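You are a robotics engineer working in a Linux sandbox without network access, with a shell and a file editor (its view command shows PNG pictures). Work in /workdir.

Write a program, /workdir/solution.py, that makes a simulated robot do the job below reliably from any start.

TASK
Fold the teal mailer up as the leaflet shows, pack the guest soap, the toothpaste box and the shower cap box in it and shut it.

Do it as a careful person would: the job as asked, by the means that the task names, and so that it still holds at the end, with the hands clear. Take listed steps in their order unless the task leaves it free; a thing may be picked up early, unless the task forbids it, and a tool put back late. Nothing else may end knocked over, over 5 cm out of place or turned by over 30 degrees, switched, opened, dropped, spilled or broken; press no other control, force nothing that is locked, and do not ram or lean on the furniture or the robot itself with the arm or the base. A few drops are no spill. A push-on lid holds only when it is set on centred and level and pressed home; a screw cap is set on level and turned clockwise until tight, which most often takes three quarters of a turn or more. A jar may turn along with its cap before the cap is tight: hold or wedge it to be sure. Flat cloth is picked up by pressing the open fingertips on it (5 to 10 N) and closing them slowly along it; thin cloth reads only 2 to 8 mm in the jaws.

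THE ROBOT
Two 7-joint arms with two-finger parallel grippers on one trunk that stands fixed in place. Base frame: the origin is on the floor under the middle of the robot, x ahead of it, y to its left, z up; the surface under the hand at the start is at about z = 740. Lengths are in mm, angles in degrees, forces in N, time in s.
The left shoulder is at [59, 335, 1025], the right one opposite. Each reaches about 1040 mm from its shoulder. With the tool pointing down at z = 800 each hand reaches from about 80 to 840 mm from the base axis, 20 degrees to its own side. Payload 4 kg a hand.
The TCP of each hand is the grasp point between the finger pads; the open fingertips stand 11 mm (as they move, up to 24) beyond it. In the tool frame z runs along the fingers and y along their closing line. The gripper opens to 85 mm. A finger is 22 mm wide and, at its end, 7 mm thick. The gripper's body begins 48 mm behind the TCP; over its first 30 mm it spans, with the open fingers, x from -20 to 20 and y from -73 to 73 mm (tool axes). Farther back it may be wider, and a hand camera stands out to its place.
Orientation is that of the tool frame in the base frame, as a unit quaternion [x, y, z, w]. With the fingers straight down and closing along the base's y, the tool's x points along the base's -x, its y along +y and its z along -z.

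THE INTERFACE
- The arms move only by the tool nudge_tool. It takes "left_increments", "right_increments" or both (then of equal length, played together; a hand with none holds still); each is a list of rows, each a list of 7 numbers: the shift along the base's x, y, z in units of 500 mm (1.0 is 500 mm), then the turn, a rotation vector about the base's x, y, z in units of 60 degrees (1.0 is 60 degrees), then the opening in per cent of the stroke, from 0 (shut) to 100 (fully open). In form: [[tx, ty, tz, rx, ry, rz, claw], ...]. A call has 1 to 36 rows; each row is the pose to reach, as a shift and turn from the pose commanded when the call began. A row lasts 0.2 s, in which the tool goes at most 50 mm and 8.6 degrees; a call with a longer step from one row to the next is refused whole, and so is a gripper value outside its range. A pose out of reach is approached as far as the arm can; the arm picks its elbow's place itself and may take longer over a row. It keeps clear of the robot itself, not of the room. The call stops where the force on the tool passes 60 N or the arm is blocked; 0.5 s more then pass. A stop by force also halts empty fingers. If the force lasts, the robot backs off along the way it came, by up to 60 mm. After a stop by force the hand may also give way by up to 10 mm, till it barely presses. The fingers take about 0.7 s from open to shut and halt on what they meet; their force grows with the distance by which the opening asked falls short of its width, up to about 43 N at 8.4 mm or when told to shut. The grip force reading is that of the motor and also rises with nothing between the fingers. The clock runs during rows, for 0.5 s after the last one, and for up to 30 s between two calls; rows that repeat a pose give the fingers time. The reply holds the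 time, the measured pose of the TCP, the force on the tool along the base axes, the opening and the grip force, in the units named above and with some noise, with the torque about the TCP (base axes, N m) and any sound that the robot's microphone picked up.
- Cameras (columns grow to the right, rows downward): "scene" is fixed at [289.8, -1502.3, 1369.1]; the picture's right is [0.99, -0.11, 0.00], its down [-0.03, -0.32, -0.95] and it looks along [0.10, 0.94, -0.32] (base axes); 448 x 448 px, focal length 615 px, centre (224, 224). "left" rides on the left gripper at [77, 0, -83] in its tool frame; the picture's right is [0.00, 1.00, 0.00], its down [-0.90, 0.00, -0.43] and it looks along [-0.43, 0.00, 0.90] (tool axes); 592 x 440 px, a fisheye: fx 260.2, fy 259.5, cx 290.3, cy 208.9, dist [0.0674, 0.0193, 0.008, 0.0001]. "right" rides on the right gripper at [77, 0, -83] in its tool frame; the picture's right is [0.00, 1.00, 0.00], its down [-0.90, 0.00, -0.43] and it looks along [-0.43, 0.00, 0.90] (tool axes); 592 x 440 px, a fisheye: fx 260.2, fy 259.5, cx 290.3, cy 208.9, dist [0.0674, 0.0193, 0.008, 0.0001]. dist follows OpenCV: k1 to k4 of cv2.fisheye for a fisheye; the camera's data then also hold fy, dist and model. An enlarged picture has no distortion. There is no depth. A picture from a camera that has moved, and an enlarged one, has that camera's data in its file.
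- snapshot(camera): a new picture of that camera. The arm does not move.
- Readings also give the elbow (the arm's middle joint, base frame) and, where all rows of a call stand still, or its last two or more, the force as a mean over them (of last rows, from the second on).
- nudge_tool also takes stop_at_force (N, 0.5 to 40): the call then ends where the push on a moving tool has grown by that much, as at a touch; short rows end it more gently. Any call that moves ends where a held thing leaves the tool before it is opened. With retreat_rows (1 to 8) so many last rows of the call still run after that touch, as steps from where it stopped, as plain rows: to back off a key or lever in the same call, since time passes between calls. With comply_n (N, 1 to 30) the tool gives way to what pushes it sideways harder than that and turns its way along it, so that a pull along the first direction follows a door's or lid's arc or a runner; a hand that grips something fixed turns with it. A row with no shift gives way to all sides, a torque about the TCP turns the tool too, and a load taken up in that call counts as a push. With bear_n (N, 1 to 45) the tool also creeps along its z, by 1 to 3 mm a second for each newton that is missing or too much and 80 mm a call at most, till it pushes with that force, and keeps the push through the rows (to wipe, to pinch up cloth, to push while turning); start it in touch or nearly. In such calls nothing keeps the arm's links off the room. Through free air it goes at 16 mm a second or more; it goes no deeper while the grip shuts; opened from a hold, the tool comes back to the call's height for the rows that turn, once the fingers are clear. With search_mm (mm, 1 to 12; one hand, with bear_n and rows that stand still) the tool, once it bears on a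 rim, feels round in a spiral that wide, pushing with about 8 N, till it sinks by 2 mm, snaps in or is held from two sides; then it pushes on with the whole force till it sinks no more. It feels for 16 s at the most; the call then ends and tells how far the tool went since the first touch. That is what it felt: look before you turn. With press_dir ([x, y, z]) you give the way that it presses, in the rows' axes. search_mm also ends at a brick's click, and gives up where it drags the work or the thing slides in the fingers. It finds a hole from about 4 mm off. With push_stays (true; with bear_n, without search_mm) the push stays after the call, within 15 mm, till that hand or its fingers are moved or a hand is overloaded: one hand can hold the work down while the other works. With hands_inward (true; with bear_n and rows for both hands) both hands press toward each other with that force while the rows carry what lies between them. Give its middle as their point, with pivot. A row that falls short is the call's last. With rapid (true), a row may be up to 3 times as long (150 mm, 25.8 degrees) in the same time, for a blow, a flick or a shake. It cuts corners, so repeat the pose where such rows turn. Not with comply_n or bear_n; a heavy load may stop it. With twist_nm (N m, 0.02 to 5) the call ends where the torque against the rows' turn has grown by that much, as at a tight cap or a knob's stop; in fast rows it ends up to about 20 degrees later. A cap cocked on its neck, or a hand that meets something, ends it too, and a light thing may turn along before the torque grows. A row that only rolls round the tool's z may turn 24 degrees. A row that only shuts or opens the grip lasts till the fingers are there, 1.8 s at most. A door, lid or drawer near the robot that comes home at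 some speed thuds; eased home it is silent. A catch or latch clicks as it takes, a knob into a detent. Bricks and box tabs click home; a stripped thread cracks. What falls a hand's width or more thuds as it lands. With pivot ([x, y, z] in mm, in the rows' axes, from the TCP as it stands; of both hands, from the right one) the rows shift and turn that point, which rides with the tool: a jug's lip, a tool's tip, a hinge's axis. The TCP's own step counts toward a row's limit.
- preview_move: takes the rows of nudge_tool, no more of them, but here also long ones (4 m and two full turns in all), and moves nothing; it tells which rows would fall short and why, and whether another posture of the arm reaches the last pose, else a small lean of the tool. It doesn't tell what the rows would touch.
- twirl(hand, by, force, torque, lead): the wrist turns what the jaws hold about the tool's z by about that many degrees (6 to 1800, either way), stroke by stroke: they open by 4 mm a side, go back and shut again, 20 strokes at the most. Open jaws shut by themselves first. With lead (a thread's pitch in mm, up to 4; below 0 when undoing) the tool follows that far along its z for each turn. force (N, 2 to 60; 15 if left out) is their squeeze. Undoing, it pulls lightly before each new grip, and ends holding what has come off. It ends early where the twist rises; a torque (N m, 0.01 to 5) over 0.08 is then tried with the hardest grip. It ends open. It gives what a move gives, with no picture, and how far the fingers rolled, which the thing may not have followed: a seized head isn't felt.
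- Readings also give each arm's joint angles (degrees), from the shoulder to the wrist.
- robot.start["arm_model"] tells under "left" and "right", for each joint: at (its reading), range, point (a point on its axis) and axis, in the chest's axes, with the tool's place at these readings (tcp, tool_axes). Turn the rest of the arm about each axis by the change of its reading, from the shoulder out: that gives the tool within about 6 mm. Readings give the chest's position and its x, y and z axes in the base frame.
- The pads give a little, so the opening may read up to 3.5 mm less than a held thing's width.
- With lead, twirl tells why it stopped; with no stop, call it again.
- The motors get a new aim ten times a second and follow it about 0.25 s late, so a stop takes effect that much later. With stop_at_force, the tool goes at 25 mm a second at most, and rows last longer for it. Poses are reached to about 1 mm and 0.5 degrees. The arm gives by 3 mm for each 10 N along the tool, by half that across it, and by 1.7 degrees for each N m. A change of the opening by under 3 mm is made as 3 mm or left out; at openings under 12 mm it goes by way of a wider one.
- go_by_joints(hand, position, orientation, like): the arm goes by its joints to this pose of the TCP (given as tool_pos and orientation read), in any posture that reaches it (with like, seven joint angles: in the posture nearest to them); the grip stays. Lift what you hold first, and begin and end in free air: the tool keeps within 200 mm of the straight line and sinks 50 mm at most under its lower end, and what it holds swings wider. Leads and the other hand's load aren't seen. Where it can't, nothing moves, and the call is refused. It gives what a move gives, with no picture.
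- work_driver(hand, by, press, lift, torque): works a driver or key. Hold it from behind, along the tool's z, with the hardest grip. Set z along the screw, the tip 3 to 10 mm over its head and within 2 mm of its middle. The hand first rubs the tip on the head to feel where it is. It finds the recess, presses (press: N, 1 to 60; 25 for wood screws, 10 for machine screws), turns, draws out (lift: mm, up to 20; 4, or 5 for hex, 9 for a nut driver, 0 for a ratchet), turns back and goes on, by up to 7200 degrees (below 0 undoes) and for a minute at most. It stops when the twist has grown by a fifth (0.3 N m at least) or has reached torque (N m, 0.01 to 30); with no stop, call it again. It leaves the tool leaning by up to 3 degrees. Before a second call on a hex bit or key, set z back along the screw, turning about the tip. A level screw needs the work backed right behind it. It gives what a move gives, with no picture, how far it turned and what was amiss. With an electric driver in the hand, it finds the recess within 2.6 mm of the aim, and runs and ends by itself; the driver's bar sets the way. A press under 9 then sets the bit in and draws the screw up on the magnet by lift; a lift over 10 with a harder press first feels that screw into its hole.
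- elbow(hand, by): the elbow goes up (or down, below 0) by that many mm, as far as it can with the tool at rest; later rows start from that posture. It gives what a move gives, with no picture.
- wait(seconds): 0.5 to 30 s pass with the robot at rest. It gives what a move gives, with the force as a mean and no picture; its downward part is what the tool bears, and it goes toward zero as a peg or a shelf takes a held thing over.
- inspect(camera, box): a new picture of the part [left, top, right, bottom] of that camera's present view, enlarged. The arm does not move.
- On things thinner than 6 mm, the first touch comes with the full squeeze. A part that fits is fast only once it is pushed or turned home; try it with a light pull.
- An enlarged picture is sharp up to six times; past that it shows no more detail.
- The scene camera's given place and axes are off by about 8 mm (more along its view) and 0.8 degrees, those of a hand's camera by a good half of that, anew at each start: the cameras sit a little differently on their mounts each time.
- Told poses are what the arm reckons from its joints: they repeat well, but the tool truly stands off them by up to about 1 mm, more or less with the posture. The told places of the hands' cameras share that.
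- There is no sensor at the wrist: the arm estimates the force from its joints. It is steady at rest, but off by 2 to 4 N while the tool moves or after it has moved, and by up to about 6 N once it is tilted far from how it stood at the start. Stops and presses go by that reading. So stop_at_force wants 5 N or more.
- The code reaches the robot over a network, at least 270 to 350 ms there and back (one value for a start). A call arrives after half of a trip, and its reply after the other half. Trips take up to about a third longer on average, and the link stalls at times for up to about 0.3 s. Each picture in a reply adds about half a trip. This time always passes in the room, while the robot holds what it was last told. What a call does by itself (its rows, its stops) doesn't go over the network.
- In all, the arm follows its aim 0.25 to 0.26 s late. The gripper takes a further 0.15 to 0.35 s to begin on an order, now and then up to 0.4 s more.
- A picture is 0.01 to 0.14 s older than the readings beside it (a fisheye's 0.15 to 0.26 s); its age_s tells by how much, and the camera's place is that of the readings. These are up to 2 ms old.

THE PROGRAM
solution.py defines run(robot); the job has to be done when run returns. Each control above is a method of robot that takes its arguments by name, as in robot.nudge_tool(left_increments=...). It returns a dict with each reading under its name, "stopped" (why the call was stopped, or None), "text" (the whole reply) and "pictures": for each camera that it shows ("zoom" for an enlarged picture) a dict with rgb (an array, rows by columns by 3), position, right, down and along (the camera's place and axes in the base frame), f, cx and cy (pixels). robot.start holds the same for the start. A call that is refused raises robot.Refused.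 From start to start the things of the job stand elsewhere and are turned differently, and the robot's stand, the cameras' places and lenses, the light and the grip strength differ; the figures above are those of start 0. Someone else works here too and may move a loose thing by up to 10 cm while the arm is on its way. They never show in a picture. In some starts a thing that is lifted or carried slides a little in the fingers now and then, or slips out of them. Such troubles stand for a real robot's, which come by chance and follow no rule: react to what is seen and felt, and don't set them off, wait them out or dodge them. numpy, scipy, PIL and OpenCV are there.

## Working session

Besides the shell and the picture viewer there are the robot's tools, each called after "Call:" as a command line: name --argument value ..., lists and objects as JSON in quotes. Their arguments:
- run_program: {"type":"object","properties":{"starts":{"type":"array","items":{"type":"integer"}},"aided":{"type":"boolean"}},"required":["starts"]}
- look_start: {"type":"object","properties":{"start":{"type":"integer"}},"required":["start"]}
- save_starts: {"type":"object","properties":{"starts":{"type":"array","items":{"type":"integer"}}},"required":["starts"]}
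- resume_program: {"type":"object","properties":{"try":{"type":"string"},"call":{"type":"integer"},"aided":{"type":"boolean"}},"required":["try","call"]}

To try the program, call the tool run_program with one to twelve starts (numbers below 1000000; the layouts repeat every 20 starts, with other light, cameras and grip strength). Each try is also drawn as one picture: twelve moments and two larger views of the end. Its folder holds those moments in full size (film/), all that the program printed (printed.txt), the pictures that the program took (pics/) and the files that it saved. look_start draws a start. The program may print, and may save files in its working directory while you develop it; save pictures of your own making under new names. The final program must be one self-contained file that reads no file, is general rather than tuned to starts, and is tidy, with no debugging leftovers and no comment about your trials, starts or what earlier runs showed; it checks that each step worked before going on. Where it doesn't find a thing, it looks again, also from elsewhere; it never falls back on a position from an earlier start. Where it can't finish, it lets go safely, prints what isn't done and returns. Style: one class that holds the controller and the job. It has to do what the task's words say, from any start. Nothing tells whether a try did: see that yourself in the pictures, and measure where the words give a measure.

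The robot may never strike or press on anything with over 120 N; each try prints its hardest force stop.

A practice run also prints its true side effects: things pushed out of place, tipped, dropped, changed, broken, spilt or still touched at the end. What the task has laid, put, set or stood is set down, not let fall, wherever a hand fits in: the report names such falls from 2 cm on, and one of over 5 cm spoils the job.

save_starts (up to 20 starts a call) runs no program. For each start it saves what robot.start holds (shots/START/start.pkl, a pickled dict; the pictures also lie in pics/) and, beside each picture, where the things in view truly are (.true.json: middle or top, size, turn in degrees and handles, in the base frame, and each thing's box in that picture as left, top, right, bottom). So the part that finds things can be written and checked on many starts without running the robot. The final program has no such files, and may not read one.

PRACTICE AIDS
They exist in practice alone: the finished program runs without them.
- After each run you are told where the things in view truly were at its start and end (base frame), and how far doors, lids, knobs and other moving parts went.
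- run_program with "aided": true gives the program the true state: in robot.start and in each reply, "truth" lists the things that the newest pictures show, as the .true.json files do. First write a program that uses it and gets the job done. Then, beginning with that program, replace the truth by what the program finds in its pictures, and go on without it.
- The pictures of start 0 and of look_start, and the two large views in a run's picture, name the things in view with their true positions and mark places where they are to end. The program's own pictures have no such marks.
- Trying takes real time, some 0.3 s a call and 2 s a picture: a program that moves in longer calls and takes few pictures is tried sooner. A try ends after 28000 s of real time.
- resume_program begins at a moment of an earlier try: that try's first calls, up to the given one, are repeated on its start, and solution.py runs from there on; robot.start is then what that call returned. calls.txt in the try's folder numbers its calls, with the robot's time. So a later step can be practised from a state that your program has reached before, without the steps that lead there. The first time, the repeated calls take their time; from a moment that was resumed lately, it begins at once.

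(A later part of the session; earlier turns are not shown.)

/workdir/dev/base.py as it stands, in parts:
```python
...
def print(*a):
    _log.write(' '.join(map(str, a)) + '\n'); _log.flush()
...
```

Call:
run_program --starts '[16]' --aided true

```text
start 16: the program ran to its end; ended at 62 s after 31 calls; force stops 0; side effects: guest box is still touched; picture: runs/016_start16/film.png
truly, at the start (base frame, mm): teal mailer middle [564.0, -80.0, 741.0], turned -85.0 degrees; guest soap middle [512.0, 222.0, 749.0], turned 129.0 degrees; teal mailer inside top [568.0, -79.0, 743.0], turned -85.0 degrees; toothpaste box middle [547.0, -421.0, 749.0], turned 103.0 degrees; shower cap box middle [728.0, 238.0, 748.0], turned 96.0 degrees; teal mailer right front ear middle [489.0, -205.0, 741.0], turned to -0.0 degrees (shut 90.0, open 0.0); teal mailer right outer wall middle [574.0, -209.0, 741.0], turned to -0.0 degrees (shut 90.0, open 0.0); teal mailer right wall top middle [577.0, -244.0, 741.0], turned to 0.0 degrees (shut 90.0, open 0.0); teal mailer front wall middle [478.0, -86.0, 741.0], turned to 0.0 degrees (shut 90.0, open 0.0); teal mailer right inner wall middle [580.0, -278.0, 741.0], turned to 0.0 degrees (shut 90.0, open 0.0); teal mailer right back ear middle [658.0, -191.0, 741.0], turned to 0.0 degrees (shut 90.0, open 0.0); teal mailer left inner wall middle [548.0, 119.0, 741.0], turned to 0.0 degrees (shut 90.0, open 0.0); teal mailer back wall middle [650.0, -73.0, 741.0], turned to -0.0 degrees (shut 90.0, open 0.0); teal mailer left wall top middle [551.0, 85.0, 741.0], turned to 0.0 degrees (shut 90.0, open 0.0); teal mailer left outer wall middle [554.0, 50.0, 741.0], turned to -0.0 degrees (shut 90.0, open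 0.0); teal mailer left front ear middle [470.0, 32.0, 741.0], turned to -0.0 degrees (shut 90.0, open 0.0)
truly, at the end (base frame, mm): teal mailer middle [574.0, -83.0, 741.0], turned -85.0 degrees; guest soap middle [512.0, 222.0, 749.0], turned 129.0 degrees; teal mailer inside top [578.0, -83.0, 743.0], turned -85.0 degrees; toothpaste box middle [547.0, -421.0, 749.0], turned 103.0 degrees; shower cap box middle [728.0, 238.0, 748.0], turned 96.0 degrees; teal mailer front wall middle [489.0, -90.0, 741.0], turned to 0.0 degrees (shut 90.0, open 0.0); teal mailer back wall middle [660.0, -76.0, 742.0], turned to 0.0 degrees (shut 90.0, open 0.0); teal mailer right front ear middle [500.0, -208.0, 742.0], turned to 0.0 degrees (shut 90.0, open 0.0); teal mailer right outer wall middle [585.0, -212.0, 742.0], turned to 0.2 degrees (shut 90.0, open 0.0); teal mailer left outer wall middle [564.0, 47.0, 742.0], turned to 0.0 degrees (shut 90.0, open 0.0); teal mailer right back ear middle [668.0, -195.0, 742.0], turned to 0.0 degrees (shut 90.0, open 0.0); teal mailer left front ear middle [480.0, 29.0, 742.0], turned to 0.0 degrees (shut 90.0, open 0.0); teal mailer left back ear middle [649.0, 43.0, 742.0], turned to 0.0 degrees (shut 90.0, open 0.0); teal mailer right wall top middle [588.0, -247.0, 742.0], turned to 0.2 degrees (shut 90.0, open 0.0); teal mailer left wall top middle [561.0, 81.0, 742.0], turned to -0.0 degrees (shut 90.0, open 0.0); teal mailer lid middle [744.0, -69.0, 742.0], turned to -0.0 degrees (shut 90.0, open 0.0)
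truly, parts that move: teal mailer right front ear turns from 90 (shut) to 0 (open) degrees: -0 at the start, -0 to -0 on the way, 0 at the end; teal mailer right outer wall turns from 90 (shut) to 0 (open) degrees: -0 at the start, -0 to 0.9 on the way, 0.2 at the end; teal mailer right wall top turns from 90 (shut) to 0 (open) degrees: 0 at the start, 0 to 0.3 on the way, 0.2 at the end; teal mailer front wall turns from 90 (shut) to 0 (open) degrees: 0 at the start, 0 to 0.6 on the way, 0 at the end; teal mailer right inner wall turns from 90 (shut) to 0 (open) degrees: 0 at the start, 0 to 0.5 on the way, 0.5 at the end; teal mailer right back ear turns from 90 (shut) to 0 (open) degrees: 0 at the start, 0 to 0 on the way, 0 at the end; teal mailer left inner wall turns from 90 (shut) to 0 (open) degrees: 0 at the start, 0 to 0 on the way, 0 at the end; teal mailer back wall turns from 90 (shut) to 0 (open) degrees: -0 at the start, -0 to 0.1 on the way, 0 at the end
```

```bash
cd $(/workdir/dev/last); sed 's/ L([^ ]* / /' log.txt | grep -v stopped
```

```text
 t=0 F(0,0,0) w85 R(107.3,-65.5,226.6) F(0,0,0) w85 M(564,-80,741) y-85 t0 |
hold t=8 F(-3,-5,12) w0 R(24.8,-114.5,62.5) F(-0,-1,0) w51 M(565,-80,742) y-85 t0 |
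touch t=13 F(0,-2,1) w0 R(25.0,-95.4,2.8) F(-1,1,0) w51 M(565,-80,742) y-85 t0 |
rehold t=14 F(-3,-4,14) w0 R(24.9,-95.5,2.9) F(-1,2,-1) w51 M(567,-81,742) y-85 t0 |
0.6074916406660122
pre t=16 F(-2,-3,13) w0 R(25.2,-88.9,2.8) F(-1,-3,1) w52 M(567,-81,742) y-85 t0 |
arc t=19 F(-2,-3,14) w0 R(24.5,-64.6,86.4) F(-1,1,0) w51 M(568,-81,742) y-85 t0 | fw=1
rel t=21 F(-2,-3,14) w0 R(25.5,-104.0,35.1) F(-2,-0,-0) w51 M(568,-81,742) y-85 t0 | fw=1
hold t=27 F(-3,-6,16) w0 R(224.4,-0.4,102.2) F(0,0,1) w51 M(567,-81,741) y-85 t0 | fw=1
touch t=32 F(-0,-3,3) w0 R(207.7,-0.7,3.1) F(-0,1,1) w51 M(568,-81,741) y-85 t0 | fw=1
rehold t=34 F(-4,-6,15) w0 R(207.6,-0.8,3.1) F(-0,1,1) w51 M(569,-82,741) y-85 t0 | fw=1
0.807491640665944
pre t=35 F(-4,-6,15) w0 R(203.9,0.4,2.8) F(6,-1,1) w52 M(569,-82,741) y-85 t0 | fw=1
arc t=38 F(-3,-6,15) w0 R(174.3,0.8,77.4) F(0,-0,1) w51 M(569,-82,741) y-85 t0 | fw=1 row=1
rel t=40 F(-4,-6,16) w0 R(216.6,0.4,33.1) F(-1,0,1) w51 M(569,-82,741) y-85 t0 | fw=1 row=1
hold t=48 F(-4,-6,18) w0 R(25.5,-153.6,101.4) F(-1,0,1) w51 M(569,-82,741) y-85 t0 | fw=1 row=1
touch t=54 F(1,-2,2) w0 R(25.2,-95.0,2.8) F(-0,-1,0) w51 M(570,-82,741) y-85 t0 | fw=1 row=1
rehold t=56 F(-3,-6,16) w0 R(25.0,-94.9,3.0) F(-1,-0,-0) w51 M(571,-83,741) y-85 t0 | fw=1
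0.7074916406659213
pre t=58 F(-1,-2,14) w0 R(25.1,-86.0,2.6) F(-0,-5,0) w52 M(574,-83,741) y-85 t0 |
arc t=59 F(-0,-2,14) w0 R(24.4,-75.4,29.5) F(-1,-0,0) w51 M(574,-83,741) y-85 t0 |
rel t=61 F(-1,-2,14) w0 R(25.3,-101.2,16.1) F(-3,2,0) w51 M(574,-83,741) y-85 t0 |
```

```bash
cd /workdir; ls; ls dev runs; cat dev/base.py; cat dev/e2.py; cat dev/cam.py
```

```text
dev
pics
runs
shots
solution.py
start0
dev:
base.py
cam.py
e.py
e1.py
e2.py
e3.py
last

runs:
002_start4
003_start16
004_start16
005_start16
006_start16
007_start16
008_start16
009_start16
010_start16
011_start16
012_start16
013_start16
014_start16
015_start16
016_start16
import numpy as np, cv2, pickle, time
from scipy.spatial.transform import Rotation as Rot, Slerp
from PIL import Image

_log = open('log.txt', 'w')
def print(*a):
    _log.write(' '.join(map(str, a)) + '\n'); _log.flush()
def Rz(a): return Rot.from_euler('z', a, degrees=True).as_matrix()
def Ry(a): return Rot.from_euler('y', a, degrees=True).as_matrix()
def Rx(a): return Rot.from_euler('x', a, degrees=True).as_matrix()
DOWN = np.diag([-1., 1., -1.])
A = lambda *v: np.array(v, float)

class Base:
    def __init__(self, robot):
        self.r = robot
        self.s = robot.start
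        self.cmd = {}
        self.sync()
        self.claw = {h: min(100., max(0., self.s[h + '_width'] / 85 * 100)) for h in ('left', 'right')}
        for h in self.claw:
            if self.claw[h] < 6: self.claw[h] = 0
    def pose(self, h):
        return np.array(self.s[h + '_tool_pos'], float), Rot.from_quat(self.s[h + '_orientation']).as_matrix()
    def sync(self, hands=('left', 'right')):
        for h in hands: self.cmd[h] = self.pose(h)
    def force(self, h): return np.array(self.s[h + '_wrist_force'], float)
    def play(self, tracks, **kw):
        n = max(len(t) for t in tracks.values())
        tracks = {h: list(t) + [t[-1]] * (n - len(t)) for h, t in tracks.items()}
        i = 0
        while i < n:
            args = {}
            for h, t in tracks.items():
                p0, R0 = self.cmd[h]
                args[h + '_increments'] = [[float(x) for x in np.r_[(p - p0) / 500, Rot.from_matrix(R @ R0.T).as_rotvec(degrees=True) / 60, c]] for p, R, c in t[i:i + 36]]
            self.s = self.r.nudge_tool(**args, **kw)
            for h, t in tracks.items():
                p, R, c = t[i:i + 36][-1]
                self.cmd[h] = (p, R); self.claw[h] = c
            why = self.s['stopped']
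            for h in tracks:
                if h + ' hand out of reach' in self.s['text']:
                    print('  SHORT', [l[:200] for l in self.s['text'].split('\n') if 'out of reach' in l]); self.sync([h])
            if why or 'bear_n' in kw or 'comply_n' in kw:
                self.sync(tracks)
            if why:
                print('  stopped:', why[:90])
                if 'left the tool' not in why: return False
                k = i + int(why.split('row ')[1].split()[0].strip(':')) - 1 if 'row ' in why else min(n, i + 36) - 1
                m = max(len(self.line(self.now(h), t[k], 25, 6)) for h, t in tracks.items())
                return self.play({h: self.line(self.now(h), t[k], n=m) + t[k + 1:] for h, t in tracks.items()}, **kw)
            i += 36
        return True
    def line(self, a, b, v=40, w=8, n=None):
        (p0, R0, c0), (p1, R1, c1) = a, b
        rv = Rot.from_matrix(R1 @ R0.T).as_rotvec(degrees=True)
        n = n or int(max(1, np.ceil(np.linalg.norm(p1 - p0) / v), np.ceil(np.linalg.norm(rv) / w)))
        return [(p0 + (p1 - p0) * k / n, Rot.from_rotvec(rv * k / n, degrees=True).as_matrix() @ R0, c1) for k in range(1, n + 1)]
    def now(self, h): return (*self.cmd[h], self.claw[h])
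    def path(self, h, pts, v=40, w=8):
        cur = self.now(h); out = []
        for q in pts:
            q = tuple(q) + (None,) * (3 - len(q))
            q = tuple(cur[i] if q[i] is None else q[i] for i in range(3))
            q = (np.array(q[0], float), q[1], q[2])
            out += self.line(cur, q, v, w); cur = q
        return out
    def go(self, h, p=None, R=None, c=None, v=40, w=8, **kw):
        return self.play({h: self.path(h, [(p, R, c)], v, w)}, **kw)
    def keep(self, name, pic):
        Image.fromarray(np.asarray(pic['rgb']).astype(np.uint8)).save(name + '.png')
        pickle.dump(pic, open(name + '.pkl', 'wb'))
    def snap(self, cam, name=None):
        s = self.r.snapshot(camera=cam); self.last = s
        if name: self.keep(name, s['pictures'][cam])
        return s['pictures'][cam]
    def zoom(self, cam, box, name=None):
        s = self.r.inspect(camera=cam, box=[int(b) for b in box]); self.last = s
        if name: self.keep(name, s['pictures']['zoom'])
        return s['pictures']['zoom']

    def truth(self):
        if not hasattr(self, 'T'): self.T = {}
        for t in self.T.values(): t['old'] = True
        for t in self.s.get('truth') or []: self.T[t['name']] = dict(t)
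        return self.T
    def frame(self):
        m = self.truth()['teal mailer']
        self.O = A(m['centre'][0], m['centre'][1], 740); self.M = Rz(m['yaw'])
    def W(self, *p): return self.O + self.M @ np.array(p, float).ravel()
    def tip(self, p, R, c=0):
        R = self.M @ R
        return self.W(p) - ext(c) * R[:, 2], R, c
    def say(self, tag=''):
        T = self.truth(); out = '%s t=%.0f' % (tag, self.s['time'])
        if hasattr(self, 'O'):
            for h in ('left', 'right'):
                p, R = self.pose(h)
                q = self.M.T @ (p + ext(self.s[h + '_width'] / .85) * R[:, 2] - self.O)
                out += ' %s%s F%s w%.0f' % (h[0].upper(), fmt(q, 1), fmt(self.M.T @ self.force(h)), self.s[h + '_width'])
        if T:
            m = T['teal mailer']
            out += ' M%s y%.0f t%s |' % (fmt(m['centre']), m['yaw'], m['tilt'])
            for n in sorted(T):
                if 'now' in T[n] and abs(T[n]['now']) > .5 and not T[n].get('old'):
                    out += ' %s=%.0f' % (''.join(w[0] for w in n.split()[2:]), T[n]['now'])
        for l in self.s['text'].split('\n'):
            if 'sound' in l or 'heard' in l: out += ' ' + l
        print(out)
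def fmt(v, d=0): return '(' + ','.join('%.*f' % (d, x) for x in v) + ')'
def ext(c):
    dy = 37 - (42.7 - min(c, 100) * .427)
    return 11 + np.sqrt(57.5 ** 2 - dy ** 2) - 44

def sind(a): return np.sin(np.radians(a))
def cosd(a): return np.cos(np.radians(a))
def run(robot):
    b = Base(robot); b.frame(); b.say()
    D = Rz(90) @ DOWN
    RR = Rz(-90) @ D
    RL = Ry(-25) @ Rx(-10) @ D
    C=60
    def fing(p, R, d, c=C):
        y = R[:,1] * np.sign(R[:,1] @ d)
        return b.tip(A(*p) + y*c*.427, R, c)
    def hold(u,v,RL):
        b.play({'left': b.path('left', [(b.cmd['left'][0]+[0,0,25],), b.tip((u,v,30), RL), b.tip((u,v,12), RL)])})
        b.go('left', *b.tip((u,v,-5), RL), v=4); b.say('hold'); b.frame()
    def lift(E, d, L, R, pre, top, step):
        E=A(*E); d=A(*d); Z=A(0,0,1)
        b.go('right', *fing(E-8*d+25*Z, R, d))
        b.go('right', *fing(E-4*d+5*Z, R, d))
        b.go('right', *fing(E-4*d-5*Z, R, d), v=1, stop_at_force=5); b.say('touch')
        b.sync(); b.go('left', b.cmd['left'][0]-[0,0,11], v=6); b.say('rehold')
        z0 = b.pose('right')[0][2]-fing(E,R,d)[0][2]; print(z0)
        b.go('right', *fing(E+pre*d+z0*Z, R, d), v=3); b.say('pre')
        r=L-pre
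        b.play({'right':[fing(E+L*d-r*cosd(a)*d+(z0+r*sind(a))*Z, R, d) for a in np.arange(step,top+.1,step)]}); b.say('arc')
        b.play({'right':[fing(E+L*d-(r+k)*cosd(a)*d+(z0+(r+k)*sind(a))*Z, R, d) for a,k in zip(np.linspace(top,top/3,6),(0,1,2,4,8,20))]}); b.say('rel')
    b.go('right', *fing((25,-140,60), Rx(5)@RR, A(0,1,0)))
    hold(20,70,RL)
    lift((25,-117,0),(0,1,0),171.5,Rx(5)@RR,5,30,3)
    b.go('right', *fing((250,0,100), Ry(5)@D, A(-1,0,0)))
    hold(40,0,RL)
    lift((229.5,0,0),(-1,0,0),131,Ry(5)@D,5,36,4)
    b.go('right', *fing((250,0,120), Ry(5)@D, A(-1,0,0)))
    b.go('right', *fing((25,-180,100), Rx(5)@RR, A(0,1,0)))
    hold(20,-10,Ry(-30) @ Rx(-22) @ D)
    lift((25,-117,0),(0,1,0),62.5,Rx(5)@RR,9,30,6)
import numpy as np, cv2, pickle
def project(pic, P):
    d = np.asarray(P, float) - np.array(pic['position'])
    x, y, z = d @ np.array(pic['right']), d @ np.array(pic['down']), d @ np.array(pic['along'])
    if pic.get('model') == 'fisheye':
        r = np.hypot(x, y) + 1e-9; t = np.arctan2(r, z); k = pic['dist']
        s = t * (1 + k[0]*t**2 + k[1]*t**4 + k[2]*t**6 + k[3]*t**8) / r
    else:
        s = 1 / np.maximum(z, 1e-6)
    return np.stack([pic['cx'] + pic['f'] * x * s, pic['cy'] + pic.get('fy', pic['f']) * y * s], -1)
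```

View /workdir/start0/pics/000_scene.png

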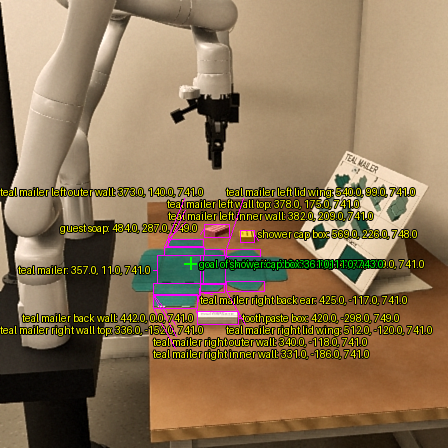

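```bash
cd /workdir; ls pics shots/0 shots/0/pics runs/016_start16 runs/002_start4 runs/002_start4/pics | head -80; python3 -c "
import json
for t in json.load(open('shots/16/pics/000_scene.true.json')): print(t)
" | cut -c1-420
```

```text
pics:
a.png
b.png
m_left0.png
m_left1.png
m_right0.png
m_right1.png
m_scene0.png
m_scene1.png

runs/002_start4:
calls.txt
film
film.png
grip_scene.pkl
grip_scene.png
leaf.pkl
leaf.png
leaf_scene.pkl
leaf_scene.png
leafz.pkl
leafz.png
leafz0.pkl
leafz0.png
leafz1.pkl
leafz1.png
leafz2.pkl
leafz2.png
leafz3.pkl
leafz3.png
part0.pkl
part0.png
part1.pkl
part1.png
part2.pkl
part2.png
part3.pkl
part3.png
part4.pkl
part4.png
part5.pkl
part5.png
pics
printed.txt
solution.py
top.pkl
top.png
topz.pkl
topz.png

runs/002_start4/pics:
000_left.json
000_left.png
000_right.json
000_right.png
000_scene.json
000_scene.png
001_zoom.json
001_zoom.png
002_zoom.json
002_zoom.png
006_right.json
006_right.png
007_zoom.json
007_zoom.png
010_zoom.json
010_zoom.png
014_zoom.json
014_zoom.png
018_zoom.json
018_zoom.png
022_zoom.json
022_zoom.png
025_zoom.json
025_zoom.png
029_zoom.json
029_zoom.png
033_right.json
033_right.png
034_zoom.json
time_s
things
```

```bash
cd /workdir; cat runs/016_start16/log.txt | cut -c1-220; echo; cat runs/016_start16/printed.txt | cut -c1-300; echo; cat runs/012_start16/log.txt | cut -c1-200 | head -80
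```

```text
 t=0 L(-286.0,-35.3,268.3) F(0,0,0) w85 R(107.3,-65.5,226.6) F(0,0,0) w85 M(564,-80,741) y-85 t0 |
hold t=8 L(21.1,72.0,4.8) F(-3,-5,12) w0 R(24.8,-114.5,62.5) F(-0,-1,0) w51 M(565,-80,742) y-85 t0 |
  stopped: stopped in row 9 (right hand): the force on the tool changed by as much as was asked; the 
touch t=13 L(21.3,70.9,5.7) F(0,-2,1) w0 R(25.0,-95.4,2.8) F(-1,1,0) w51 M(565,-80,742) y-85 t0 |
rehold t=14 L(22.2,72.1,4.5) F(-3,-4,14) w0 R(24.9,-95.5,2.9) F(-1,2,-1) w51 M(567,-81,742) y-85 t0 |
0.6074916406660122
pre t=16 L(22.4,72.7,4.5) F(-2,-3,13) w0 R(25.2,-88.9,2.8) F(-1,-3,1) w52 M(567,-81,742) y-85 t0 |
arc t=19 L(22.3,73.3,4.5) F(-2,-3,14) w0 R(24.5,-64.6,86.4) F(-1,1,0) w51 M(568,-81,742) y-85 t0 | fw=1
rel t=21 L(22.4,73.4,4.5) F(-2,-3,14) w0 R(25.5,-104.0,35.1) F(-2,-0,-0) w51 M(568,-81,742) y-85 t0 | fw=1
hold t=27 L(41.2,1.1,4.5) F(-3,-6,16) w0 R(224.4,-0.4,102.2) F(0,0,1) w51 M(567,-81,741) y-85 t0 | fw=1
  stopped: stopped in row 8 (right hand): the force on the tool changed by as much as was asked; the 
touch t=32 L(39.9,-0.7,5.6) F(-0,-3,3) w0 R(207.7,-0.7,3.1) F(-0,1,1) w51 M(568,-81,741) y-85 t0 | fw=1
rehold t=34 L(41.3,0.6,4.4) F(-4,-6,15) w0 R(207.6,-0.8,3.1) F(-0,1,1) w51 M(569,-82,741) y-85 t0 | fw=1
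0.807491640665944
pre t=35 L(41.3,0.7,4.4) F(-4,-6,15) w0 R(203.9,0.4,2.8) F(6,-1,1) w52 M(569,-82,741) y-85 t0 | fw=1
arc t=38 L(41.3,0.7,4.4) F(-3,-6,15) w0 R(174.3,0.8,77.4) F(0,-0,1) w51 M(569,-82,741) y-85 t0 | fw=1 row=1
rel t=40 L(41.3,0.7,4.4) F(-4,-6,16) w0 R(216.6,0.4,33.1) F(-1,0,1) w51 M(569,-82,741) y-85 t0 | fw=1 row=1
hold t=48 L(20.8,-8.4,6.6) F(-4,-6,18) w0 R(25.5,-153.6,101.4) F(-1,0,1) w51 M(569,-82,741) y-85 t0 | fw=1 row=1
  stopped: stopped in row 9 (right hand): the force on the tool changed by as much as was asked; the 
touch t=54 L(19.8,-10.3,8.0) F(1,-2,2) w0 R(25.2,-95.0,2.8) F(-0,-1,0) w51 M(570,-82,741) y-85 t0 | fw=1 row=1
rehold t=56 L(20.5,-9.1,6.8) F(-3,-6,16) w0 R(25.0,-94.9,3.0) F(-1,-0,-0) w51 M(571,-83,741) y-85 t0 | fw=1
0.7074916406659213
pre t=58 L(20.8,-6.2,6.9) F(-1,-2,14) w0 R(25.1,-86.0,2.6) F(-0,-5,0) w52 M(574,-83,741) y-85 t0 |
arc t=59 L(21.0,-6.1,6.9) F(-0,-2,14) w0 R(24.4,-75.4,29.5) F(-1,-0,0) w51 M(574,-83,741) y-85 t0 |
rel t=61 L(21.0,-6.1,6.9) F(-1,-2,14) w0 R(25.3,-101.2,16.1) F(-3,2,0) w51 M(574,-83,741) y-85 t0 |


 t=0 L(-286.0,-35.3,268.3) F(0,0,0) w85 R(107.3,-65.5,226.6) F(0,0,0) w85 M(564,-80,741) y-85 t0 |
dragged t=7 L(-299.7,20.2,235.6) F(1,-1,0) w0 R(0.3,3.9,1.6) F(1,4,13) w87 M(447,-16,741) y-95 t0 |
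  stopped: stopped in row 2 (right hand): the held thing left the tool; the commanded pose is now the
 t=12 L(-314.0,-23.3,235.5) F(0,-0,0) w0 R(40.4,-135.5,39.7) F(-1,1,-1) w0 M(446,-15,742) y-95 t0 |
above t=15 L(-39.2,4.9,13.8) F(2,-2,1) w0 R(40.2,-135.4,-22.3) F(-1,1,1) w0 M(446,-15,742) y-95 t0 |
hold t=17 L(-39.8,5.1,5.0) F(-2,-6,23) w0 R(40.2,-135.5,-22.2) F(-1,1,0) w0 M(446,-15,741) y-95 t0 |
a10 t=20 L(-39.6,5.5,5.0) F(-2,-5,23) w0 R(40.9,-110.1,-11.9) F(-2,1,-4) w0 M(446,-16,741) y-95 t0 | fw=11
a20 t=21 L(-39.5,5.6,5.0) F(-2,-5,22) w0 R(40.6,-108.2,-1.8) F(-0,-1,-5) w0 M(447,-16,741) y-95 t0 | fw=19
rel t=23 L(-39.5,5.6,5.0) F(-2,-5,23) w0 R(39.9,-109.4,-32.8) F(-1,1,-0) w0 M(447,-16,741) y-95 t0 | fw=6
a30 t=28 L(-39.0,6.4,5.1) F(-1,-4,22) w0 R(41.3,-103.9,7.2) F(0,-1,-4) w0 M(448,-16,741) y-95 t0 | fw=28
a40 t=29 L(-39.0,6.4,5.1) F(-1,-4,22) w0 R(41.1,-98.1,16.9) F(1,-1,-3) w0 M(448,-16,741) y-95 t0 | fw=38
rel t=31 L(-39.1,6.4,5.1) F(-1,-4,22) w0 R(40.5,-109.6,-33.0) F(-0,1,0) w0 M(448,-16,741) y-95 t0 | fw=16
a50 t=39 L(-38.9,6.7,5.1) F(-0,-3,21) w0 R(40.7,-94.3,30.0) F(-1,-0,-4) w0 M(448,-17,741) y-94 t0 | fw=48
a60 t=40 L(-38.7,7.8,5.2) F(0,-3,20) w0 R(41.2,-87.7,34.5) F(0,-3,-3) w0 M(450,-17,741) y-94 t0 | fw=55
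rel t=42 L(-38.7,7.9,5.2) F(0,-3,20) w0 R(40.2,-109.4,-32.9) F(-0,2,0) w0 M(450,-17,741) y-94 t0 | fw=26
a70 t=52 L(-38.2,8.4,5.1) F(2,-2,20) w0 R(40.8,-80.3,38.6) F(-1,-3,-3) w0 M(451,-17,741) y-93 t0 | fw=63
a80 t=53 L(-38.2,8.5,5.1) F(1,-2,20) w0 R(40.5,-72.8,41.5) F(-0,-3,-1) w0 M(451,-17,741) y-93 t0 | fw=72
a90 t=54 L(-38.2,8.5,5.1) F(2,-2,19) w0 R(40.6,-64.2,42.8) F(-1,-4,-1) w0 M(451,-17,741) y-93 t0 | fw=82
rel t=57 L(-38.2,8.5,5.1) F(1,-2,19) w0 R(40.4,-109.8,-33.1) F(-2,1,-2) w0 M(451,-17,741) y-93 t0 | fw=40
a100 t=70 L(-38.2,8.4,5.1) F(2,-2,19) w0 R(39.8,-55.6,42.5) F(-2,-4,0) w0 M(451,-17,741) y-93 t0 | fw=92
a110 t=71 L(-38.2,8.4,5.1) F(2,-2,20) w0 R(39.8,-47.2,41.2) F(-1,-3,1) w0 M(451,-17,741) y-93 t0 | fw=102
rel t=74 L(-38.1,8.5,5.1) F(1,-2,20) w0 R(40.1,-109.6,-32.8) F(-0,2,0) w0 M(451,-17,741) y-93 t0 | fw=51
a120 t=90 L(-38.1,8.5,5.1) F(2,-2,20) w0 R(39.9,-39.8,37.6) F(-3,-2,2) w0 M(451,-17,741) y-93 t0 | fw=112
a130 t=90 L(-38.1,8.5,5.1) F(2,-2,20) w0 R(40.0,-32.2,33.6) F(-2,-1,3) w0 M(451,-17,741) y-93 t0 | fw=123
rel t=94 L(-38.1,8.5,5.1) F(2,-2,20) w0 R(40.3,-109.1,-32.5) F(1,0,-0) w0 M(451,-17,741) y-93 t0 | fw=63
 t=100 L(-38.1,8.5,5.1) F(1,-2,20) w0 R(40.4,-109.1,-32.3) F(1,0,-0) w0 M(451,-17,741) y-93 t0 | fw=63
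 t=121 L(-38.1,8.5,5.1) F(2,-2,20) w0 R(40.4,-109.1,-32.3) F(1,0,-1) w0 M(451,-17,741) y-93 t0 | fw=63
```

View /workdir/runs/002_start4/leafz.png

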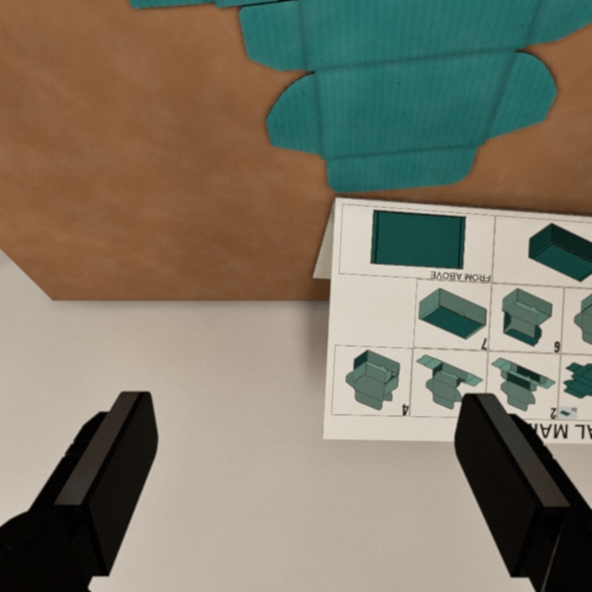

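View /workdir/runs/002_start4/topz.png

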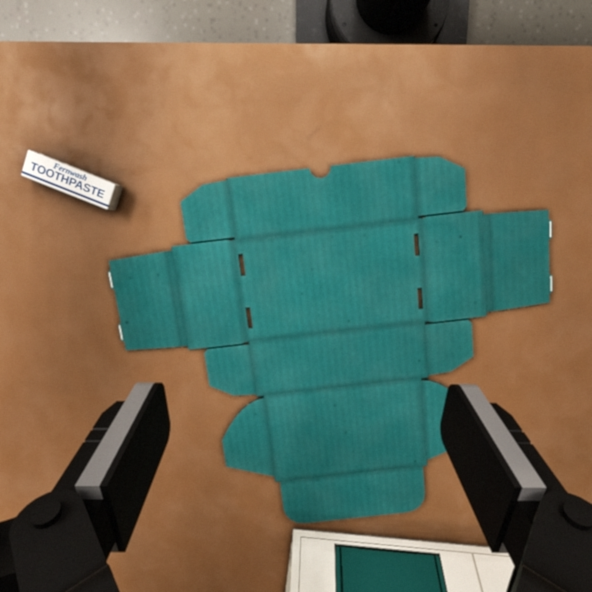

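```bash
cd /workdir; python3 -c "
import json
for t in json.load(open('shots/16/pics/000_scene.true.json'))['things']: print(t)
" | cut -c1-520; cat dev/e1.py; cat dev/e3.py; cat dev/e.py
```

```text
{'name': 'teal mailer', 'centre': [564.0, -80.0, 741.0], 'size': [196.0, 109.0, 3.0], 'yaw': -85.0, 'tilt': 0, 'foot_top_z': [740.0, 743.0], 'box': [182, 232, 258, 280]}
{'name': 'guest soap', 'centre': [512.0, 222.0, 749.0], 'size': [68.0, 44.0, 18.0], 'yaw': 129.0, 'tilt': 0, 'foot_top_z': [740.0, 758.0], 'box': [157, 197, 186, 212]}
{'name': 'teal mailer inside', 'top': [568.0, -79.0, 743.0], 'size': [152.0, 82.0], 'yaw': -85.0}
{'name': 'toothpaste box', 'centre': [547.0, -421.0, 749.0], 'size': [88.0, 26.0, 18.0], 'yaw': 103.0, 'tilt': 0, 'foot_top_z': [740.0, 758.0], 'box': [243, 331, 289, 379]}
{'name': 'shower cap box', 'centre': [728.0, 238.0, 748.0], 'size': [56.0, 42.0, 17.0], 'yaw': 96.0, 'tilt': 0, 'foot_top_z': [740.0, 757.0], 'box': [234, 188, 255, 201]}
{'name': 'teal mailer right front ear', 'centre': [489.0, -205.0, 741.0], 'handles': [[494.0, -223.0, 741.0]], 'moves': 'turns', 'axis': [-1.0, -0.08, 0.0], 'pivot': [485.0, -181.0, 741.0], 'now': -0.0, 'shut_open': [90.0, 0.0], 'box': [178, 280, 214, 298]}
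{'name': 'teal mailer right outer wall', 'centre': [574.0, -209.0, 741.0], 'moves': 'turns', 'axis': [-1.0, -0.08, 0.0], 'pivot': [572.0, -178.0, 741.0], 'now': -0.0, 'shut_open': [90.0, 0.0], 'box': [208, 270, 273, 298]}
{'name': 'teal mailer right wall top', 'centre': [577.0, -244.0, 741.0], 'moves': 'turns', 'axis': [-1.0, -0.08, 0.0], 'pivot': [577.0, -240.0, 741.0], 'now': 0.0, 'shut_open': [90.0, 0.0], 'box': [221, 286, 272, 299]}
{'name': 'teal mailer front wall', 'centre': [478.0, -86.0, 741.0], 'moves': 'turns', 'axis': [-0.08, 1.0, 0.0], 'pivot': [510.0, -84.0, 741.0], 'now': 0.0, 'shut_open': [90.0, 0.0], 'box': [156, 240, 208, 286]}
{'name': 'teal mailer right inner wall', 'centre': [580.0, -278.0, 741.0], 'handles': [[582.0, -301.0, 741.0]], 'moves': 'turns', 'axis': [-1.0, -0.08, 0.0], 'pivot': [577.0, -247.0, 741.0], 'now': 0.0, 'shut_open': [90.0, 0.0], 'box': [222, 288, 286, 318]}
{'name': 'teal mailer right back ear', 'centre': [658.0, -191.0, 741.0], 'handles': [[655.0, -210.0, 741.0]], 'moves': 'turns', 'axis': [-1.0, -0.08, 0.0], 'pivot': [658.0, -167.0, 741.0], 'now': 0.0, 'shut_open': [90.0, 0.0], 'box': [260, 264, 290, 282]}
{'name': 'teal mailer left inner wall', 'centre': [548.0, 119.0, 741.0], 'handles': [[546.0, 142.0, 741.0]], 'moves': 'turns', 'axis': [1.0, 0.08, 0.0], 'pivot': [551.0, 88.0, 741.0], 'now': 0.0, 'shut_open': [90.0, 0.0], 'box': [171, 212, 215, 228]}
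{'name': 'teal mailer back wall', 'centre': [650.0, -73.0, 741.0], 'moves': 'turns', 'axis': [0.08, -1.0, 0.0], 'pivot': [618.0, -75.0, 741.0], 'now': -0.0, 'shut_open': [90.0, 0.0], 'box': [226, 229, 286, 270]}
{'name': 'teal mailer left wall top', 'centre': [551.0, 85.0, 741.0], 'moves': 'turns', 'axis': [1.0, 0.08, 0.0], 'pivot': [551.0, 81.0, 741.0], 'now': 0.0, 'shut_open': [90.0, 0.0], 'box': [176, 221, 215, 228]}
{'name': 'teal mailer left outer wall', 'centre': [554.0, 50.0, 741.0], 'moves': 'turns', 'axis': [1.0, 0.08, 0.0], 'pivot': [556.0, 18.0, 741.0], 'now': -0.0, 'shut_open': [90.0, 0.0], 'box': [175, 222, 226, 239]}
{'name': 'teal mailer left front ear', 'centre': [470.0, 32.0, 741.0], 'handles': [[472.0, 51.0, 741.0]], 'moves': 'turns', 'axis': [1.0, 0.08, 0.0], 'pivot': [470.0, 8.0, 741.0], 'now': -0.0, 'shut_open': [90.0, 0.0], 'box': [155, 231, 181, 244]}
def run(robot):
    b = Base(robot)
    print([m for m in dir(robot) if not m.startswith('_')])
    b.zoom('scene', [270, 70, 448, 248], 'leaf_scene')
    b.zoom('scene', [170, 0, 340, 170], 'grip_scene')
    t=time.time()
    # camera straight down over the blank
    R = Ry(25.3) @ DOWN
    b.go('left', [435, 400, 1080])
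    print(b.s['text'], b.s.keys(), b.s['pictures'].keys(), time.time()-t)
    cam = A(660, -180, 1150)
    b.go('right', cam - R @ A(77, 0, -83), R)
    print(b.s['text'], b.s.get('truth'))
    b.snap('right', 'top')
    b.zoom('right', [130, 50, 450, 370], 'topz')
    cam = A(600, -185, 1020)
    for i,(x,y) in enumerate([(560,-60),(580,-310),(700,-80),(720,-270),(830,-160),(570,-185)]):
        b.go('right', A(x+20,y,1020) - R @ A(77, 0, -83), R)
        b.r.wait(seconds=0.5)
        b.zoom('right', [170, 70, 410, 310], 'part%d'%i)
    R = Ry(-25) @ DOWN
    b.go('right', A(700,-120,1130) - R @ A(77, 0, -83), R)
    b.r.wait(seconds=0.5)
    b.snap('right', 'leaf')
    b.zoom('right', [140, 60, 440, 360], 'leafz')
    for i,(x,y) in enumerate([(150,140),(290,140),(150,230),(290,230)]):
        b.zoom('right', [x, y, x+140, y+120], 'leafz%d'%i)
def run(robot):
    b = Base(robot); b.frame(); b.say()
    D = Rz(90) @ DOWN
    # left camera looks horizontally along -y at the right gripper
    b.go('left', [450, 330, 1000])
    RL = Rx(-64.5) @ Rz(-90) @ DOWN
    cam = A(450, 130, 1000)
    try:
        b.s = robot.go_by_joints(hand='left', position=list(cam - RL @ A(77,0,-83)), orientation=list(Rot.from_matrix(RL).as_quat())); b.sync(['left'])
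    except robot.Refused as e: print(e)
    print(b.s['text'])
    for k,(yaw,c) in enumerate([(0,0),(90,0),(90,100),(90,35)]):
        b.go('right', [450,-200,935], Rz(yaw) @ DOWN, c); b.go('right'); b.s=robot.wait(seconds=.5)
        b.zoom('left', [190,109,390,309], 'g%d'%k)
        pickle.dump(b.pose('right'), open('gp%d.pkl'%k,'wb'))
    for k,(yaw,c) in enumerate([(90,0),(0,0)]):
        b.go('right', [450,-100,1010], Rz(yaw) @ DOWN, c); b.go('right'); b.s=robot.wait(seconds=.5)
        b.zoom('left', [240,159,340,259], 'h%d'%k)
    for ax,an in [(Ry,0),(Ry,10),(Ry,25),(Ry,40),(Rx,10),(Rx,25),(Rx,45)]:
        R = ax(an) @ D
        b.go('right', *b.tip((250,-120,30), R, 0))
        b.go('right', *b.tip((250,-120,12), R, 0))
        b.go('right', *b.tip((250,-120,-6), R, 0), v=1, stop_at_force=5); b.say('%s %d'%(ax.__name__,an))
        b.go('right', *b.tip((250,-120,30), R, 0)); b.say('  back')
    b.play({'right': b.path('right', [b.tip((0,0,60), D, 100), b.tip((0,0,12), D, 100)])}); b.say('above')
    b.go('right', *b.tip((0,0,-5), D, 100), v=5); b.say('press')
    for u in (2,4,6,10,20,40):
        b.go('right', *b.tip((0,-u,-5), D, 100), v=5); b.say('drag')
    for u in (2,4,6,10,20,40):
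        b.go('right', *b.tip((u,-40,-5), D, 100), v=5); b.say('drag')
    b.go('right', *b.tip((0,0,-5), D, 100), v=15); b.say('drag back')
    b.go('right', *b.tip((0,0,60), D, 100), v=15); b.say('up')
def run(robot):
    b = Base(robot); b.frame(); b.say()
    D = Rz(90) @ DOWN
    RR = Rz(90) @ D
    print(b.s['text'])
    print(robot.preview_move(right_increments=[[0,0,-.04,0,0,0,0],[0,0,-.1,0,0,0,0]])['text'])
    b.go('right', *b.tip((60,-126,10), RR, 0), v=10); print(b.s['text'])
    b.snap('scene','s')
```

```bash
cd /workdir; python3 -c "
import pickle,numpy as np
s=pickle.load(open('shots/0/start.pkl','rb'))
print(s.keys()); 
import pprint; pprint.pprint(s['arm_model'],width=200)
from PIL import Image
W=Image.new('RGB',(448*3,448*2))
for k,i in enumerate([1,2,3,5,6,7]):
    W.paste(Image.open(f'shots/{i}/pics/000_scene.png'),(448*(k%3),448*(k//3)))
W.save('pics/a.png')
"
```

```text
dict_keys(['stopped', 'text', 'time', 'left_tool_pos', 'left_orientation', 'left_wrist_force', 'left_torque', 'left_width', 'left_grip_force', 'left_joint angles', 'left_elbow', 'right_tool_pos', 'right_orientation', 'right_wrist_force', 'right_torque', 'right_width', 'right_grip_force', 'right_joint angles', 'right_elbow', 'chest position', 'chest axes', 'pictures', 'arm_model'])
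{'left': {'at': [-8.83, 21.2, -31.1, 81.87, 10.92, 79.96, 157.55],
          'axis': [[0.0, 0.0, -1.0], [-0.1536, 0.9881, 0.0], [0.3573, 0.0555, 0.9323], [0.3444, 0.9201, -0.1868], [0.91, -0.3761, -0.1747], [0.3819, 0.9242, -0.0002], [-0.0005, 0.0, -1.0]],
          'point': [[60.0, 330.0, -128.4], [59.2, 335.3, 0.0], [133.4, 353.3, 196.1], [206.4, 359.1, 393.5], [393.8, 274.9, 358.2], [490.1, 234.9, 339.7], [490.0, 234.7, 172.3]],
          'range': [[-175.0, 175.0], [-126.0, 126.0], [-175.0, 175.0], [2.0, 145.0], [-175.0, 175.0], [-117.0, 117.0], [-175.0, 175.0]],
          'slides': [False, False, False, False, False, False, False],
          'tcp': [489.9, 234.7, 30.2],
          'tool_axes': [[-1.0, 0.0, 0.0005], [0.0, 1.0, 0.0], [-0.0005, 0.0, -1.0]]},
 'right': {'at': [-7.63, 18.32, -44.35, 85.03, 12.8, 81.81, 142.94],
           'axis': [[0.0, 0.0, 1.0], [0.1328, 0.9911, 0.0], [-0.3116, 0.0417, -0.9493], [-0.5628, 0.7969, 0.2198], [-0.7898, -0.5968, 0.1417], [-0.6029, 0.7978, 0.0004], [-0.0003, -0.0007, 1.0]],
           'point': [[60.0, -330.0, -128.4], [59.3, -335.3, 0.0], [124.0, -350.4, 199.7], [186.0, -354.1, 400.8], [347.0, -224.7, 372.7], [430.5, -161.3, 357.7], [430.5, -161.0, 190.2]],
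           'range': [[-175.0, 175.0], [-126.0, 126.0], [-175.0, 175.0], [2.0, 145.0], [-175.0, 175.0], [-117.0, 117.0], [-175.0, 175.0]],
           'slides': [False, False, False, False, False, False, False],
           'tcp': [430.5, -160.9, 48.2],
           'tool_axes': [[-1.0, -0.0002, -0.0003], [-0.0002, 1.0, 0.0007], [0.0003, 0.0007, -1.0]]}}
```

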